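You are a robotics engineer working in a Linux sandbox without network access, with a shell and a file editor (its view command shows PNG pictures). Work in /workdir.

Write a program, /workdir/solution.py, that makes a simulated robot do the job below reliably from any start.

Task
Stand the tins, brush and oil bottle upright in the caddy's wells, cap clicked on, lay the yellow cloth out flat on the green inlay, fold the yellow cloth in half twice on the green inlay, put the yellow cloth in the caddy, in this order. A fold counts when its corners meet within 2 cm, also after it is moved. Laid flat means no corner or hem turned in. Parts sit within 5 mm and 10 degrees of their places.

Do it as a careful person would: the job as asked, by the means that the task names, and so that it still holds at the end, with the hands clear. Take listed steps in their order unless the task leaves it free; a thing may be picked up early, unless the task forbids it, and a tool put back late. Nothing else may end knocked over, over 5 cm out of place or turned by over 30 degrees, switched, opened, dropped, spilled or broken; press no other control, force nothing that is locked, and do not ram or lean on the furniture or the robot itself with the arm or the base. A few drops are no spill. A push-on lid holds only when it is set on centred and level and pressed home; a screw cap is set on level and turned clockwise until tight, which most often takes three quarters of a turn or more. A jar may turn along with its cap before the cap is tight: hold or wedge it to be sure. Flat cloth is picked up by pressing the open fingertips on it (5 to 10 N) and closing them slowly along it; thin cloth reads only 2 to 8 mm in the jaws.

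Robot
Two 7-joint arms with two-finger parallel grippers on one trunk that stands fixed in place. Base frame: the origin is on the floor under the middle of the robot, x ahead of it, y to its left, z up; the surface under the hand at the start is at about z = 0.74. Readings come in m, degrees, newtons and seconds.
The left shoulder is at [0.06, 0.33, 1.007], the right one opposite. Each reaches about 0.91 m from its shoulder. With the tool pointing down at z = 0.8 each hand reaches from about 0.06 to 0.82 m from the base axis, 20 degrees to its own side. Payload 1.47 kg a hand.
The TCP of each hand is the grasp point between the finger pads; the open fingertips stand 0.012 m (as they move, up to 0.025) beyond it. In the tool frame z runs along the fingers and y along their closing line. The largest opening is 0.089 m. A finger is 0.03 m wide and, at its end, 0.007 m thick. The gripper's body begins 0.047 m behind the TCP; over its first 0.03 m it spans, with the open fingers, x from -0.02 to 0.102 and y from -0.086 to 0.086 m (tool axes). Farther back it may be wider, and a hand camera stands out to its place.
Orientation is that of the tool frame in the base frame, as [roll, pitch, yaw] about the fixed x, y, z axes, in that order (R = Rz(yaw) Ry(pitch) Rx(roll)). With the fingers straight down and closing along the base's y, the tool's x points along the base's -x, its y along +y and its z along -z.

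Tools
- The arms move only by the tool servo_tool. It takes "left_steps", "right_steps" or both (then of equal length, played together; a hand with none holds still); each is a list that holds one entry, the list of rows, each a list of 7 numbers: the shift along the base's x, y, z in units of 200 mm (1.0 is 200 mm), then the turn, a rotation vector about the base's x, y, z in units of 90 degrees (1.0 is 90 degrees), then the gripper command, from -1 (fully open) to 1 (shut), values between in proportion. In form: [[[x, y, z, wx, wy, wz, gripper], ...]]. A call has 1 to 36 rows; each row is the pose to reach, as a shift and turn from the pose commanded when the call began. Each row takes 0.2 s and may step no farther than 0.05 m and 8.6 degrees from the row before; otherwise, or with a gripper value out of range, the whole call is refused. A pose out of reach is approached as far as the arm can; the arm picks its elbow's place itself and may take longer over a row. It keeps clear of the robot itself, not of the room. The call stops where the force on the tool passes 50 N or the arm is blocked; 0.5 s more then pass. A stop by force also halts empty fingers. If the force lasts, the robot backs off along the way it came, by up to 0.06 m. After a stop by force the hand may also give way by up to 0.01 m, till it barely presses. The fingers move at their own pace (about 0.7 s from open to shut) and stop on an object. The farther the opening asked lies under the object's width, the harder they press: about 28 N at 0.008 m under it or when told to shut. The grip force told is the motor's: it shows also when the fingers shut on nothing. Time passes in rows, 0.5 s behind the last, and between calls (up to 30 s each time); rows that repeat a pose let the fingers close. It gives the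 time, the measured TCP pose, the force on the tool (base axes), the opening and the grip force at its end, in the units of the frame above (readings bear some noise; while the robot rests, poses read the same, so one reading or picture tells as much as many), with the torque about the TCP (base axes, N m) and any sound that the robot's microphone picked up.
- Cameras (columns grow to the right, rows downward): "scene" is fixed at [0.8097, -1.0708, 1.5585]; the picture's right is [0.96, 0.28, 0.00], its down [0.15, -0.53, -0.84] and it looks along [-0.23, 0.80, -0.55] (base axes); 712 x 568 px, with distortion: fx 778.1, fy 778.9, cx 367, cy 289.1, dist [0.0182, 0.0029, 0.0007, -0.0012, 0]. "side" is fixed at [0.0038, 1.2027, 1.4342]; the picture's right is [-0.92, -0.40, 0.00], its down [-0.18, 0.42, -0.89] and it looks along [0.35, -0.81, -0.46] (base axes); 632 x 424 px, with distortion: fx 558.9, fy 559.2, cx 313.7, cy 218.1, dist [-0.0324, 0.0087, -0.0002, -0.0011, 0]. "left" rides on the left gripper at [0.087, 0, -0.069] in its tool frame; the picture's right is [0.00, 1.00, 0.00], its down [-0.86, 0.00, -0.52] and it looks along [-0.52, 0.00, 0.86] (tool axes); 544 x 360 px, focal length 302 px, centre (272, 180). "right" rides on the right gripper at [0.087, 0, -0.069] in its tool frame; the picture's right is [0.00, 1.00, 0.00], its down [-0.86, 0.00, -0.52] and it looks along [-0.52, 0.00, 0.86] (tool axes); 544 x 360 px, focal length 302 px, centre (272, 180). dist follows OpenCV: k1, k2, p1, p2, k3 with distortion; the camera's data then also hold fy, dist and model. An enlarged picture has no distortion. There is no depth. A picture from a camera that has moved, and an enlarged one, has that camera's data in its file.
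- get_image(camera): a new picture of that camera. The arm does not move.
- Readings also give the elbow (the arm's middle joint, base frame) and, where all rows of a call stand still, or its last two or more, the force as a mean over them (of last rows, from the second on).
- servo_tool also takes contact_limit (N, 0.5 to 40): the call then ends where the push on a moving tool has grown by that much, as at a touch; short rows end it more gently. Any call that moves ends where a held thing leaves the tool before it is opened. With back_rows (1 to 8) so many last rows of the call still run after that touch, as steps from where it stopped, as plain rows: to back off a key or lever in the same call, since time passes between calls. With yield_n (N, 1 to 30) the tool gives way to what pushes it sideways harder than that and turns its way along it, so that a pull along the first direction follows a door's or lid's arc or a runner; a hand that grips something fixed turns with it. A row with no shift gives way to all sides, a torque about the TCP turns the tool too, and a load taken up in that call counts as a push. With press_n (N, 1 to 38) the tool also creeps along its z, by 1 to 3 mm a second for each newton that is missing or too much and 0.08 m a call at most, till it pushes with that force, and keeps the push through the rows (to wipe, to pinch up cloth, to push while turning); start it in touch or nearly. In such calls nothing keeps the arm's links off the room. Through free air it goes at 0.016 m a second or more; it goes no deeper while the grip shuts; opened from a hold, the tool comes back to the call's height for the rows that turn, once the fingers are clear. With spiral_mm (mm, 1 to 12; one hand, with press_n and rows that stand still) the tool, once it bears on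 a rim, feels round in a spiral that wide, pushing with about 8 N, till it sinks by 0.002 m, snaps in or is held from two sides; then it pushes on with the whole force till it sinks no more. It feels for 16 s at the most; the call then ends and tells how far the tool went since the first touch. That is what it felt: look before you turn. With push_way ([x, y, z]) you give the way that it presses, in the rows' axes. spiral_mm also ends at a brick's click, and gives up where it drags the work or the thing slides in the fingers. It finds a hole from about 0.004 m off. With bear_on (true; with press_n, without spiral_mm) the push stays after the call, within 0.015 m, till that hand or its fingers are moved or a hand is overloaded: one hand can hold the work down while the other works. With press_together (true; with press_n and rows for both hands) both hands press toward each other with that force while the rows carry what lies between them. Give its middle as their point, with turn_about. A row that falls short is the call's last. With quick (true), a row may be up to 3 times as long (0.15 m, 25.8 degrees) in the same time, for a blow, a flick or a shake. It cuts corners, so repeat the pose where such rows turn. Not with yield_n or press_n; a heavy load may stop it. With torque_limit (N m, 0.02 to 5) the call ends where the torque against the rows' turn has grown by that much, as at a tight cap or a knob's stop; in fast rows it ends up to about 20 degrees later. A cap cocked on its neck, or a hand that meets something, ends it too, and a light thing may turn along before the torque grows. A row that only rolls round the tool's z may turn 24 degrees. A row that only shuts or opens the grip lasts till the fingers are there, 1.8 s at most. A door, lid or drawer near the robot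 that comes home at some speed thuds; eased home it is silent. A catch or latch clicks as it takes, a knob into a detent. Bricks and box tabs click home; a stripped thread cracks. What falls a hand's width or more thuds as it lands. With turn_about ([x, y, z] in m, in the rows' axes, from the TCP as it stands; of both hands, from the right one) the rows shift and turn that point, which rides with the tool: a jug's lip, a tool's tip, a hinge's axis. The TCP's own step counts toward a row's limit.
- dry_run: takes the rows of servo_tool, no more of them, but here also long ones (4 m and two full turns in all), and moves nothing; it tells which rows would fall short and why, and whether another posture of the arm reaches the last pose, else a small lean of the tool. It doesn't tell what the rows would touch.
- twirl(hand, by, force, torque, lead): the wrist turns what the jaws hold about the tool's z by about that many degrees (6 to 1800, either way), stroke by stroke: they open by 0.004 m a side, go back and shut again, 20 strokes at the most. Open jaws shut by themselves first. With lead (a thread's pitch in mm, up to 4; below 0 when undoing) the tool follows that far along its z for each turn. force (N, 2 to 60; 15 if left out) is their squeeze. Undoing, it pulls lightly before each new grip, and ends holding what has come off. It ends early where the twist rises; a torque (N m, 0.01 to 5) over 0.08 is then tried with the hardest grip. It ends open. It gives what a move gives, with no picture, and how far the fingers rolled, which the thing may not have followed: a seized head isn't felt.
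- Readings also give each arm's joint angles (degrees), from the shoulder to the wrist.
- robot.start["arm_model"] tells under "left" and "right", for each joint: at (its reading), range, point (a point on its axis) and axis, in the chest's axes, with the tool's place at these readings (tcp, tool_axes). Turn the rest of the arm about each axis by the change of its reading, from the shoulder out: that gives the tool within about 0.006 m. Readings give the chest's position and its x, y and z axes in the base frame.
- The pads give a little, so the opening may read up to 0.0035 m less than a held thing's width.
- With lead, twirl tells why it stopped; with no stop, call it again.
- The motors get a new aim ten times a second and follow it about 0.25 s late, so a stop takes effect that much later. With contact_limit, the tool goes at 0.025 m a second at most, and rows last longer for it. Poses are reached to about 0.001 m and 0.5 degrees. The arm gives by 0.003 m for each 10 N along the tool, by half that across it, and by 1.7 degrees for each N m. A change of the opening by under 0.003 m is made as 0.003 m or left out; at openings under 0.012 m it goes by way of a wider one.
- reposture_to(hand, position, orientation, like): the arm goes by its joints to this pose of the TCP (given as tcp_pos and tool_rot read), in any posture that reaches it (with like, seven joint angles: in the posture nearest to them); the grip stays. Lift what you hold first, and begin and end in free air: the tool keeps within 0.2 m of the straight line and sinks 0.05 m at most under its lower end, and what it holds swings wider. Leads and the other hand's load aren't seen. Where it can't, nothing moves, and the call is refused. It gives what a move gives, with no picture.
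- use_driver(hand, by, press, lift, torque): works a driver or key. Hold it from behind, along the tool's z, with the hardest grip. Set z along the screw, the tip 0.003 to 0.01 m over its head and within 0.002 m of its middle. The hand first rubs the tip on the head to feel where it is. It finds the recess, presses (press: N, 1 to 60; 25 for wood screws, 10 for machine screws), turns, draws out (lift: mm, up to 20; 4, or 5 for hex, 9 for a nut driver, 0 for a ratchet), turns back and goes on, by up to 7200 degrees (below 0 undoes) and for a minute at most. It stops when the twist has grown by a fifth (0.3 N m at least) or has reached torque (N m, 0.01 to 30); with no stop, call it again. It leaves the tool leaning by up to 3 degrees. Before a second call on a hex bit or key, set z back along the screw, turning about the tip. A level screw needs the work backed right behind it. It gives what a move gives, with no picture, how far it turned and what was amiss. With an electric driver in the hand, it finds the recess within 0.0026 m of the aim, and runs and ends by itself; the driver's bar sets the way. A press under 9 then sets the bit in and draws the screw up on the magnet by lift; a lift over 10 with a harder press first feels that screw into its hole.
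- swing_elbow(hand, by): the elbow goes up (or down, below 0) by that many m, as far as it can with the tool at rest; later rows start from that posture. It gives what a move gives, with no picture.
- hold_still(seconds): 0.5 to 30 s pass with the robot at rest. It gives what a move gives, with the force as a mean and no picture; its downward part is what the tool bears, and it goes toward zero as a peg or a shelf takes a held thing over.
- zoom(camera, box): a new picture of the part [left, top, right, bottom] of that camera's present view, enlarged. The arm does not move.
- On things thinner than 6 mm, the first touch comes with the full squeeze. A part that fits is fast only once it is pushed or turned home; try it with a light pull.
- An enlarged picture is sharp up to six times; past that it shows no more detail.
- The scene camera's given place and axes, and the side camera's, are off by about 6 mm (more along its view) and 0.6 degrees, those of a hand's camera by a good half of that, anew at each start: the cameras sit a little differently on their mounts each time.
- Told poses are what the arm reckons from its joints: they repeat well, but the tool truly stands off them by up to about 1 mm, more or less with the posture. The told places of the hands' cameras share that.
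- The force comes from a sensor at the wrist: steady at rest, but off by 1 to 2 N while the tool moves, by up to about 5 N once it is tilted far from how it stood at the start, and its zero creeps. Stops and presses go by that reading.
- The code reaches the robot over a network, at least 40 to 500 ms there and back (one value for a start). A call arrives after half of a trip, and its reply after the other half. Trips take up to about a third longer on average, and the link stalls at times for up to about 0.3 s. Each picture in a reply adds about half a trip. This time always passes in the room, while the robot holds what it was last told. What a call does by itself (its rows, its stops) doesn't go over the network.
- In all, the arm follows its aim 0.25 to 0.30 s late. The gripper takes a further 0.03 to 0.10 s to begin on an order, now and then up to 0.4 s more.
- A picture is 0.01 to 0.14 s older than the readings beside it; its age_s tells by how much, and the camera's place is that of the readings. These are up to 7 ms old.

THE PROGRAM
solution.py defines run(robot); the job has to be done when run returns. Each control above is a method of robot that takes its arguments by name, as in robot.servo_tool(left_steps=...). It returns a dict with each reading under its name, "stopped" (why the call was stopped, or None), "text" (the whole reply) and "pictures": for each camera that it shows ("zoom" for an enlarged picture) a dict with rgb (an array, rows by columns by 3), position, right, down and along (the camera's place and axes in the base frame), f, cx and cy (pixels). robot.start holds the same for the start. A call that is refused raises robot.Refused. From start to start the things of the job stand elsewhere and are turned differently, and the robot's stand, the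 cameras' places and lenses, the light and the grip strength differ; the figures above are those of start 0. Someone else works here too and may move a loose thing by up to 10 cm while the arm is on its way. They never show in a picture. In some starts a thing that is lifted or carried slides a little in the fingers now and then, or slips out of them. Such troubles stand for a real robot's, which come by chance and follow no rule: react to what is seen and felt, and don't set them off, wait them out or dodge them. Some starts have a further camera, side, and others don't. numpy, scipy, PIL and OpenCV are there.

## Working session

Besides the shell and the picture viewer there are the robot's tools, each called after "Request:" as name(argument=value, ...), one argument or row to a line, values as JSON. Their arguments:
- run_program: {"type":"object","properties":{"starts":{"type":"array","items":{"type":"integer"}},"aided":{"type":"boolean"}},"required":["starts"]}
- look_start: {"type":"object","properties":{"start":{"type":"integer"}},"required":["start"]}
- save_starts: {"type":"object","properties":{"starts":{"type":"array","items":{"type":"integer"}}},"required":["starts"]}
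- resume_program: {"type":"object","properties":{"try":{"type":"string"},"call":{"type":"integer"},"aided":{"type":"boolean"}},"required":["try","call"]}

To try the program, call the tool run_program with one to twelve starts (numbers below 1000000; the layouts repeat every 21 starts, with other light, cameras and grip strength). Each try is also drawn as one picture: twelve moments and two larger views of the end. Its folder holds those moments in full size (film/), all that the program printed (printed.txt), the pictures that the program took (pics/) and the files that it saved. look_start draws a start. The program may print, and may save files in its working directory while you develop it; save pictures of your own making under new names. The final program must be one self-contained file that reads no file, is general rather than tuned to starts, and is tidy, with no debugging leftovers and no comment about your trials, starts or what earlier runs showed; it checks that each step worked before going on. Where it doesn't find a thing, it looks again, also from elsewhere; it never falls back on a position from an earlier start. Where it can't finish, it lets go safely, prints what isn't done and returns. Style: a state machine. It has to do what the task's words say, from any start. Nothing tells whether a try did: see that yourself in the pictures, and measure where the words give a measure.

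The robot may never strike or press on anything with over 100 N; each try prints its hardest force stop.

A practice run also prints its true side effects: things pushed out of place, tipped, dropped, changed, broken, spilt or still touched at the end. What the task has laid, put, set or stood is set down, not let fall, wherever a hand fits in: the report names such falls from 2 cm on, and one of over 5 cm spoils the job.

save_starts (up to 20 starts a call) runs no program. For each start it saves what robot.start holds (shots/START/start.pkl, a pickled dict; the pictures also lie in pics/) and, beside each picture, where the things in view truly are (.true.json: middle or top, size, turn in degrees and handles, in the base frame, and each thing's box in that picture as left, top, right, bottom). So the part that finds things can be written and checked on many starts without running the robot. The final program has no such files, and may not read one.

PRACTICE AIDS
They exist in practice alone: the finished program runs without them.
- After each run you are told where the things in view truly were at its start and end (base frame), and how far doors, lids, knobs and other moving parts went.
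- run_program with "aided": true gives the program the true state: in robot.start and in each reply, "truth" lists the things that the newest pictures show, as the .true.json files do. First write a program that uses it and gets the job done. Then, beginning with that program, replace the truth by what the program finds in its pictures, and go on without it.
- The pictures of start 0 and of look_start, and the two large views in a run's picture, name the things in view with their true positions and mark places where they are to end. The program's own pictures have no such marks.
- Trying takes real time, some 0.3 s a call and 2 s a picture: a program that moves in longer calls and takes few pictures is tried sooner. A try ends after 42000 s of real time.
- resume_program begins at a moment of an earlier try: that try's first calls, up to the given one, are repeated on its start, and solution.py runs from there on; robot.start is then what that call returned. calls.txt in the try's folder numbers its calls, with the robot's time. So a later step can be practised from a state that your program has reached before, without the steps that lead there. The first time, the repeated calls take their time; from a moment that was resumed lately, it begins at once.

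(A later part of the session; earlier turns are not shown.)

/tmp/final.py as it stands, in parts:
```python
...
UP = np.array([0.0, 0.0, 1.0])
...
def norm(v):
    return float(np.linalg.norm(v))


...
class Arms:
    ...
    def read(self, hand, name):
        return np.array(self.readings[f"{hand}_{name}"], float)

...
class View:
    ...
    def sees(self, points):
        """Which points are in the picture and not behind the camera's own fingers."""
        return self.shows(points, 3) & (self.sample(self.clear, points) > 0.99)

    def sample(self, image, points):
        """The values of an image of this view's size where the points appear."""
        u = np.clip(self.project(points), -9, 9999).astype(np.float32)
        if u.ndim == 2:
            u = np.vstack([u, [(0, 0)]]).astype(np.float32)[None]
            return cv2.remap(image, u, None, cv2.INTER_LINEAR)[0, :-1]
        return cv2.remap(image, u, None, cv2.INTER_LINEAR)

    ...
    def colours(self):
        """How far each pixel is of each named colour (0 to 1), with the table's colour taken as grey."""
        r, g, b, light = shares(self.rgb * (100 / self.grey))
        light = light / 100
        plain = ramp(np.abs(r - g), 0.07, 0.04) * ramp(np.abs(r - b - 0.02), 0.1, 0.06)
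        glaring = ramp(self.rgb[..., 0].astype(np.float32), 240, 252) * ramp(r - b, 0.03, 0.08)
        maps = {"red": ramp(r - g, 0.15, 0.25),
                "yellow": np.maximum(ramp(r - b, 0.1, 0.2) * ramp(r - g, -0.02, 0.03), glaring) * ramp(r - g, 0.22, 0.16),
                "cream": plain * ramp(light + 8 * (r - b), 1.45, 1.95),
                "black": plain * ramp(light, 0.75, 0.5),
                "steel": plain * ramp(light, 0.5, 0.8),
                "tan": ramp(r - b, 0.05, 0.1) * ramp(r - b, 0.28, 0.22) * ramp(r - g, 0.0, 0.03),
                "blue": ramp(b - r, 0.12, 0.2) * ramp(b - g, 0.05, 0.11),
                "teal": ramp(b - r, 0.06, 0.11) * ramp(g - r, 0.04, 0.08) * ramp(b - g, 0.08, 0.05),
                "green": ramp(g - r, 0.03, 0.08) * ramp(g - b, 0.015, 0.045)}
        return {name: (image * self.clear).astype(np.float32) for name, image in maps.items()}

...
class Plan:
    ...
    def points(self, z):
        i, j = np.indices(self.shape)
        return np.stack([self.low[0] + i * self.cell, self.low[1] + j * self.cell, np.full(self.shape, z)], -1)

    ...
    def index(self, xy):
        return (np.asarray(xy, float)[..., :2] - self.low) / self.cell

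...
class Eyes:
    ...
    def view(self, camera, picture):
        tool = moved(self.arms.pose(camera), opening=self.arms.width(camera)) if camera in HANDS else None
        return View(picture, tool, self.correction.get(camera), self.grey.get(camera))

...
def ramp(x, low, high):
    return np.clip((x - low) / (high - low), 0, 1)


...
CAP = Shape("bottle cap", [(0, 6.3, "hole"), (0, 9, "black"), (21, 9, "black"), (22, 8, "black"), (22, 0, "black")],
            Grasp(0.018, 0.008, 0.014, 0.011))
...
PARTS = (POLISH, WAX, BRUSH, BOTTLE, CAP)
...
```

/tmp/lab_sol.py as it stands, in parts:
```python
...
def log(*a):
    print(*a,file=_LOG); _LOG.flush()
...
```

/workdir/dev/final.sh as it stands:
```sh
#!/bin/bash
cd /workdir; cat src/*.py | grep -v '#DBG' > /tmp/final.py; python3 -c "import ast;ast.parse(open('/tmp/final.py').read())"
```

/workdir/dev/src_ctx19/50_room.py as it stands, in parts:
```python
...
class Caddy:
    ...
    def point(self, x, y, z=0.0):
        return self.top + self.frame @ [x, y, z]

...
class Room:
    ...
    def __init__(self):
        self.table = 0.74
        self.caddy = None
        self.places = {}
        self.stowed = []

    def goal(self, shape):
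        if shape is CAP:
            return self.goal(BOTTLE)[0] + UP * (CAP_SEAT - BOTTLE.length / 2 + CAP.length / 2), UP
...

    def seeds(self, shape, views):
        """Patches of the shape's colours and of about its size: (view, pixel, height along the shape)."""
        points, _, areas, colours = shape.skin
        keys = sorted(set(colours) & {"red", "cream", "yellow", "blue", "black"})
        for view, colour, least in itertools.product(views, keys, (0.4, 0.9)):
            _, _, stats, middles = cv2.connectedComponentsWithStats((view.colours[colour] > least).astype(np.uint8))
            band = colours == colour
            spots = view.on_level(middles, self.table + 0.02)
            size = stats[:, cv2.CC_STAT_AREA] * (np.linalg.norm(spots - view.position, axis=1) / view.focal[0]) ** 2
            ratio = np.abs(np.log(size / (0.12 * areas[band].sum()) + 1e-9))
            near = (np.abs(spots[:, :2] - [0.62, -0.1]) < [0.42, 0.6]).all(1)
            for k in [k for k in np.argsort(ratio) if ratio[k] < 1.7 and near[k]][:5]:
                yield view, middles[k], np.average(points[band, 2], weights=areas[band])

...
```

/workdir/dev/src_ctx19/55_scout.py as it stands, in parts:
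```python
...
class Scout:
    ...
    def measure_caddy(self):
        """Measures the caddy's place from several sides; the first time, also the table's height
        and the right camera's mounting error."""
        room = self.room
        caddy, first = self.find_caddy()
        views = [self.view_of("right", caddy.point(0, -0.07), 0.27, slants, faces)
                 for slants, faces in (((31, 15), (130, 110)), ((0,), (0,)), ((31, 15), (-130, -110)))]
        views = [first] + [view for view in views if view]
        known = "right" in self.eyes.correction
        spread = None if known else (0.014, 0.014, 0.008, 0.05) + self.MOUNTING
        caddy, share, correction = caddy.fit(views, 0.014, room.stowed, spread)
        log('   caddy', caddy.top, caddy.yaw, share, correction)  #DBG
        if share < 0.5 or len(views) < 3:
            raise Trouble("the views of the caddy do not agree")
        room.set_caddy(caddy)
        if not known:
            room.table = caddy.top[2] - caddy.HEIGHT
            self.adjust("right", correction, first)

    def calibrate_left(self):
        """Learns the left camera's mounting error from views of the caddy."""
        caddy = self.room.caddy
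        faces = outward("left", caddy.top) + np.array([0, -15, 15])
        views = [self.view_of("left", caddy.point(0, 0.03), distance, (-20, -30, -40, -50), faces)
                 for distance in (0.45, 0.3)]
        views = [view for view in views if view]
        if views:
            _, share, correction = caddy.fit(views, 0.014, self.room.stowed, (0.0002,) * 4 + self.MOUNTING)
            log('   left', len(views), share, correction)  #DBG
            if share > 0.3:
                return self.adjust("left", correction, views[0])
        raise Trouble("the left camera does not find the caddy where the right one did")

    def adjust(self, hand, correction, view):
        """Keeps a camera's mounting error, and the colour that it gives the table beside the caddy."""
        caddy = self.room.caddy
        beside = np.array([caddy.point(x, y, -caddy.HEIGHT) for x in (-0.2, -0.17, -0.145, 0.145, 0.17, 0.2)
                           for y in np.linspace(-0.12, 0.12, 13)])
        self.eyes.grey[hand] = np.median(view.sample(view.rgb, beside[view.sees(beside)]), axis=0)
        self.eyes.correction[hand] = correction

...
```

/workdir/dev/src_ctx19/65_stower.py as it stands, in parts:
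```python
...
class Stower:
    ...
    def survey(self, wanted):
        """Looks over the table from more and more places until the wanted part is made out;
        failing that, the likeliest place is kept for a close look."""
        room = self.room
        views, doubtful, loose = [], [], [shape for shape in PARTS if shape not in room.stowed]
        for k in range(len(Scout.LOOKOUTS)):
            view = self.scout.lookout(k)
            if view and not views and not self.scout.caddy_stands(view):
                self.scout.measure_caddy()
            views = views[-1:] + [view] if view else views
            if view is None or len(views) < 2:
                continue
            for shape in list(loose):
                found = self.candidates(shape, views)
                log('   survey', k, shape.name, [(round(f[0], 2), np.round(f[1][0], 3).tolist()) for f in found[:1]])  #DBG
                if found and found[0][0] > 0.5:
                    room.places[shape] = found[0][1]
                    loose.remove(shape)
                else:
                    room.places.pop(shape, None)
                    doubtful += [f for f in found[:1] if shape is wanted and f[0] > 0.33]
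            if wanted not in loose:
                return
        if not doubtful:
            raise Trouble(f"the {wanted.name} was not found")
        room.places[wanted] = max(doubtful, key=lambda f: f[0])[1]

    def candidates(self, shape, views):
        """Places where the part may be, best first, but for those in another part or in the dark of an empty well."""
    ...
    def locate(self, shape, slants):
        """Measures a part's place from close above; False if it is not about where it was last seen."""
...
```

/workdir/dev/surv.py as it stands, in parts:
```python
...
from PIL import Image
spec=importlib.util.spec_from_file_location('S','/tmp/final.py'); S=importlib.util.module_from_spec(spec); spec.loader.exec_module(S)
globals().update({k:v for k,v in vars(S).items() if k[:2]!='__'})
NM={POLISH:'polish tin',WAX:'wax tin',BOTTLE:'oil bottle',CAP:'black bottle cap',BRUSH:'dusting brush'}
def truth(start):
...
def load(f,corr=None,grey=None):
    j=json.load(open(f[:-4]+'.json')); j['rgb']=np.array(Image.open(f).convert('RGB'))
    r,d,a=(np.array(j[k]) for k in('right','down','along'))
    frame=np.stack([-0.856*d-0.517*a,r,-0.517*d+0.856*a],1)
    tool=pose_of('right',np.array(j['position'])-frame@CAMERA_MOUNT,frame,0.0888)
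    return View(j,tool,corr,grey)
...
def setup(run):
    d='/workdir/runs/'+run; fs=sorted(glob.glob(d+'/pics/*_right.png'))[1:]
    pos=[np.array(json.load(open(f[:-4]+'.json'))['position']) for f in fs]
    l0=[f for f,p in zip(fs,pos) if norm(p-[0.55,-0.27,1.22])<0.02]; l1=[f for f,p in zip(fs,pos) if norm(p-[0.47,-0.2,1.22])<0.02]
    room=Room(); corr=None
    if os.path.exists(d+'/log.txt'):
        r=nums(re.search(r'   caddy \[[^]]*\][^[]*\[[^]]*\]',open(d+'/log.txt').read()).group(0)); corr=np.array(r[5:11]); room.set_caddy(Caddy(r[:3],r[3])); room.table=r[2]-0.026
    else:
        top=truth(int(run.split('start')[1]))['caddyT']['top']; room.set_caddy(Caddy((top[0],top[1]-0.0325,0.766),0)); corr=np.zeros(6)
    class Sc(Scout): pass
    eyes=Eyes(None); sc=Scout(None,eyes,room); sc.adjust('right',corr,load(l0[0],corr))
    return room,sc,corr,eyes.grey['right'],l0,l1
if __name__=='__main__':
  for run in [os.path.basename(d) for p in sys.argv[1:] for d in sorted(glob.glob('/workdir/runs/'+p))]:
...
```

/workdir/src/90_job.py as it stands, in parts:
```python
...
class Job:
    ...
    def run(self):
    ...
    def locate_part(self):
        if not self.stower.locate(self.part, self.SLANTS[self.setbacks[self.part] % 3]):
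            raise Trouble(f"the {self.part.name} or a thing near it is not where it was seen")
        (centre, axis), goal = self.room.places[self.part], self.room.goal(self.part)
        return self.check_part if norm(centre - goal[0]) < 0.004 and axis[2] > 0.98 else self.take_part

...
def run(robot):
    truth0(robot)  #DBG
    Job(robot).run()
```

View /tmp/a.png

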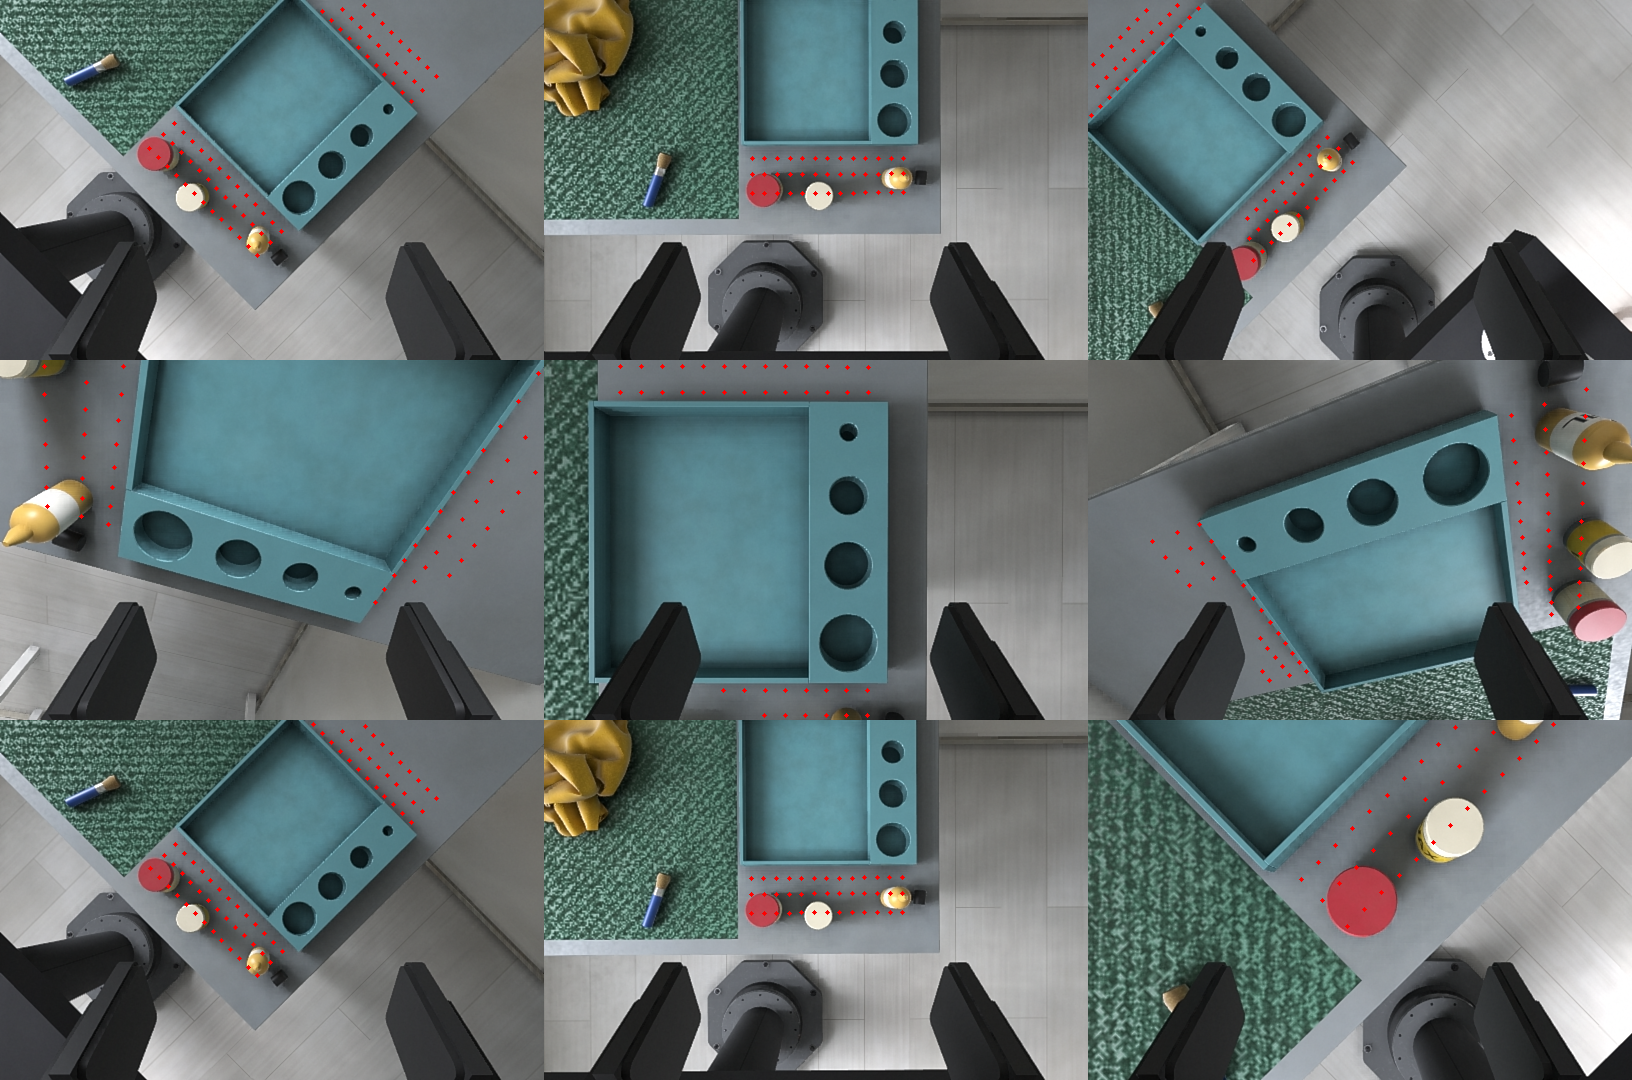

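```bash
cd /workdir && nproc && free -g | head -2 && cp -r src dev/src_ctx20 && python3 - <<'E'
import re
def sub(f,a,b):
    s=open(f).read(); assert s.count(a)==1,(f,a,s.count(a)); open(f,'w').write(s.replace(a,b))
sub('src/55_scout.py','self.adjust("right", correction, first)','self.adjust("right", correction, views)')
sub('src/55_scout.py','return self.adjust("left", correction, views[0])','return self.adjust("left", correction, views)')
sub('src/55_scout.py','''    def adjust(self, hand, correction, view):''','''    def adjust(self, hand, correction, views):''')
sub('src/55_scout.py','''        beside = np.array([caddy.point(x, y, -caddy.HEIGHT) for x in (-0.2, -0.17, -0.145, 0.145, 0.17, 0.2)
                           for y in np.linspace(-0.12, 0.12, 13)])
        self.eyes.grey[hand] = np.median(view.sample(view.rgb, beside[view.sees(beside)]), axis=0)
''','''        beside = np.array([caddy.point(x, y, -caddy.HEIGHT) for x in (-0.21, -0.18, -0.155, 0.155, 0.18, 0.21)
                           for y in np.linspace(-0.12, 0.12, 13)])
        samples = [view.sample(view.rgb, beside[view.sees(beside)]) + 1.0 for view in views]
        hues = np.vstack(samples) / np.vstack(samples).mean(1, keepdims=True)
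        self.eyes.grey[hand] = np.median(hues, axis=0) * np.median(samples[0].mean(1))
''')
sub('src/50_room.py','''        self.stowed = []

''','''        self.stowed = []
        self.misses = collections.defaultdict(list)

''')
sub('src/50_room.py','''    def seeds(self, shape, views):''','''    def doubt(self, shape, points):
        """What speaks against the shape being at the points: close looks that have not found it there,
        and a place so far before the caddy that it may be off the table."""
        missed = sum(np.linalg.norm((points - miss)[..., :2], axis=-1) < 0.035 for miss in self.misses[shape])
        return 0.15 * missed + 0.25 * ramp(self.caddy.top[0] - points[..., 0], 0.28, 0.32)

    def seeds(self, shape, views):''')
sub('src/50_room.py','''            for k in [k for k in np.argsort(ratio) if ratio[k] < 1.7 and near[k]][:5]:''','''            for k in [k for k in np.argsort(ratio + 8 * self.doubt(shape, spots)) if ratio[k] < 1.7 and near[k]][:5]:''')
sub('src/65_stower.py','''                found = self.candidates(shape, views)
                log('   survey',''','''                found = sorted(((likeness - room.doubt(shape, place[0]), place)
                                for likeness, place in self.candidates(shape, views) if likeness > 0.3), key=lambda f: -f[0])
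                log('   survey',''')
sub('src/65_stower.py','''doubtful += [f for f in found[:1] if shape is wanted and f[0] > 0.33]''','''doubtful += found[:1] * (shape is wanted)''')
sub('src/90_job.py','''        if not self.stower.locate(self.part, self.SLANTS[self.setbacks[self.part] % 3]):
''','''        guess = self.room.places[self.part][0]
        if not self.stower.locate(self.part, self.SLANTS[self.setbacks[self.part] % 3]):
            self.room.misses[self.part].append(guess)
''')
s=open('dev/surv.py').read()
s=s.replace("sc.adjust('right',corr,load(l0[0],corr))","k=fs.index(l0[0]); sc.adjust('right',corr,[load(f,corr) for f in fs[k:k+4]])")
s=s[:s.index("if __name__")]+'''def one(run):
    t0=time.time(); room,sc,corr,grey,l0,l1=setup(run); T=truth(int(run.split('start')[1])); st=Stower(sc)
    k=[f for f in l0 if f<l1[0]][-1]; views=[load(f,corr,grey) for f in (k,l1[0])]; out=''; res=[]
    for shape in PARTS:
        c=np.array(T[NM[shape]]['centre'])
        if os.environ.get('ONLY') and shape is not CAP: room.places[shape]=(c,UP); continue
        found=sorted([(l-room.doubt(shape,p[0]),p) for l,p in st.candidates(shape,views)],key=lambda f:-f[0])
        good=[f[0] for f in found if norm((f[1][0]-c)[:2])<0.015]; bad=[f[0] for f in found if norm((f[1][0]-c)[:2])>0.04]
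        g,b=max(good,default=0),max(bad,default=0); out+=f' | {shape.name[:6]} {g:.2f} {b:.2f}'+(' **' if g<0.5 or b>g-0.08 else '   '); res.append((g,b))
        if found and found[0][0]>0.5: room.places[shape]=found[0][1]
    return f'{run} {out} {round(time.time()-t0)}',res
if __name__=='__main__':
  import multiprocessing as mp
  cv2.setNumThreads(1)
  runs=[os.path.basename(d) for p in sys.argv[1:] for d in sorted(glob.glob('/workdir/runs/'+p))]
  with mp.Pool(os.cpu_count()) as P: R=P.map(one,runs,1)
  for t,_ in R:
    if '**' in t: print(t)
  a=np.array([r for _,r in R]); print('mean good',a[...,0].mean(0).round(3),'bad',a[...,1].mean(0).round(3),'weak',(a[...,0]<0.5).sum(0),'beaten',(a[...,1]>a[...,0]-0.08).sum(0))
'''
open('dev/surv.py','w').write(s)
E
dev/final.sh; time OMP_NUM_THREADS=1 OPENBLAS_NUM_THREADS=1 python3 dev/surv.py '120_*' '107_*' '109_*' '104_*' '105_*'
```

```text
2
               total        used        free      shared  buff/cache   available
Mem:               3           0           3           0           0           3
120_start87  | polish 0.83 0.47    | wax ti 0.79 0.52    | brush 0.73 0.23    | oil bo 0.67 0.00    | bottle 0.41 0.40 ** 2
120_start90  | polish 0.85 0.47    | wax ti 0.82 0.59    | brush 0.74 0.00    | oil bo 0.67 0.36    | bottle 0.46 0.45 ** 2
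120_start91  | polish 0.84 0.47    | wax ti 0.83 0.47    | brush 0.73 0.22    | oil bo 0.72 0.00    | bottle 0.77 0.75 ** 2
109_start72  | polish 0.74 0.41    | wax ti 0.70 0.47    | brush 0.65 0.00    | oil bo 0.57 0.40    | bottle 0.00 0.24 ** 1
109_start73  | polish 0.73 0.45    | wax ti 0.70 0.42    | brush 0.81 0.17    | oil bo 0.55 0.35    | bottle 0.00 0.36 ** 1
104_start35  | polish 0.80 0.43    | wax ti 0.73 0.45    | brush 0.44 0.00 ** | oil bo 0.53 0.00    | bottle 0.65 0.00    1
105_start45  | polish 0.85 0.46    | wax ti 0.80 0.44    | brush 0.73 0.21    | oil bo 0.68 0.00    | bottle 0.55 0.58 ** 2
105_start48  | polish 0.85 0.46    | wax ti 0.81 0.43    | brush 0.80 0.22    | oil bo 0.63 0.37    | bottle 0.48 0.00 ** 2
105_start52  | polish 0.79 0.42    | wax ti 0.62 0.43    | brush 0.82 0.00    | oil bo 0.54 0.33    | bottle 0.00 0.45 ** 1
mean good [0.802 0.796 0.747 0.653 0.661] bad [0.464 0.464 0.158 0.11  0.065] weak [0 0 1 0 6] beaten [0 0 0 0 7]
real	0m46.986s
user	1m31.502s
sys	0m0.524s
```

```bash
cd /workdir && export OMP_NUM_THREADS=1 OPENBLAS_NUM_THREADS=1 ONLY=1; for v in 'plain * ramp(light, 0.75, 0.5)' 'ramp(np.abs(r - g), 0.1, 0.06) * ramp(np.abs(r - b), 0.15, 0.1) * ramp(light, 0.75, 0.5)' 'plain * ramp(light, 0.85, 0.6)' 'plain * ramp(light, 0.85, 0.5)' 'plain * ramp(light, 0.95, 0.55)' ; do dev/final.sh; python3 - "$v" <<'E'
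import sys
s=open('/tmp/final.py').read(); a='"black": plain * ramp(light, 0.75, 0.5)'; assert a in s
open('/tmp/final.py','w').write(s.replace(a,'"black": '+sys.argv[1]))
E
echo "$v"; python3 dev/surv.py '120_*' '107_*' '109_*' '104_*' '105_*'; done
```

```text
plain * ramp(light, 0.75, 0.5)
120_start87  | bottle 0.41 0.40 ** 0
120_start90  | bottle 0.46 0.45 ** 0
120_start91  | bottle 0.77 0.75 ** 0
109_start72  | bottle 0.00 0.24 ** 0
109_start73  | bottle 0.00 0.36 ** 0
105_start45  | bottle 0.55 0.58 ** 0
105_start48  | bottle 0.48 0.00 ** 0
105_start52  | bottle 0.00 0.45 ** 0
mean good [0.661] bad [0.065] weak [6] beaten [7]
ramp(np.abs(r - g), 0.1, 0.06) * ramp(np.abs(r - b), 0.15, 0.1) * ramp(light, 0.75, 0.5)
120_start87  | bottle 0.41 0.39 ** 0
120_start90  | bottle 0.46 0.46 ** 0
109_start69  | bottle 0.51 0.43 ** 0
109_start72  | bottle 0.00 0.31 ** 0
109_start73  | bottle 0.00 0.37 ** 0
105_start45  | bottle 0.55 0.55 ** 0
105_start48  | bottle 0.48 0.00 ** 0
105_start52  | bottle 0.00 0.45 ** 0
mean good [0.661] bad [0.06] weak [6] beaten [7]
plain * ramp(light, 0.85, 0.6)
120_start87  | bottle 0.49 0.54 ** 0
120_start88  | bottle 0.58 0.57 ** 0
120_start90  | bottle 0.49 0.55 ** 0
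109_start69  | bottle 0.54 0.53 ** 0
109_start71  | bottle 0.55 0.53 ** 0
109_start72  | bottle 0.00 0.39 ** 0
109_start73  | bottle 0.00 0.48 ** 0
109_start74  | bottle 0.50 0.49 ** 0
104_start25  | bottle 0.56 0.51 ** 0
104_start35  | bottle 0.00 0.56 ** 0
105_start45  | bottle 0.57 0.63 ** 0
105_start51  | bottle 0.70 0.63 ** 0
105_start52  | bottle 0.00 0.59 ** 0
mean good [0.637] bad [0.126] weak [6] beaten [13]
plain * ramp(light, 0.85, 0.5)
120_start87  | bottle 0.42 0.46 ** 0
120_start90  | bottle 0.47 0.47 ** 0
109_start69  | bottle 0.48 0.46 ** 0
109_start72  | bottle 0.00 0.29 ** 0
109_start73  | bottle 0.00 0.38 ** 0
104_start39  | bottle 0.65 0.63 ** 0
105_start45  | bottle 0.54 0.58 ** 0
105_start52  | bottle 0.00 0.47 ** 0
mean good [0.634] bad [0.073] weak [6] beaten [8]
plain * ramp(light, 0.95, 0.55)
120_start87  | bottle 0.48 0.45 ** 0
120_start88  | bottle 0.57 0.54 ** 0
120_start90  | bottle 0.50 0.52 ** 0
109_start69  | bottle 0.48 0.50 ** 0
109_start71  | bottle 0.50 0.51 ** 0
109_start72  | bottle 0.00 0.37 ** 0
109_start73  | bottle 0.00 0.42 ** 0
109_start74  | bottle 0.49 0.00 ** 0
104_start35  | bottle 0.00 0.51 ** 0
104_start39  | bottle 0.58 0.74 ** 0
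105_start45  | bottle 0.51 0.59 ** 0
105_start51  | bottle 0.00 0.55 ** 0
105_start52  | bottle 0.00 0.54 ** 0
105_start55  | bottle 0.63 0.56 ** 0
mean good [0.572] bad [0.117] weak [10] beaten [13]
```

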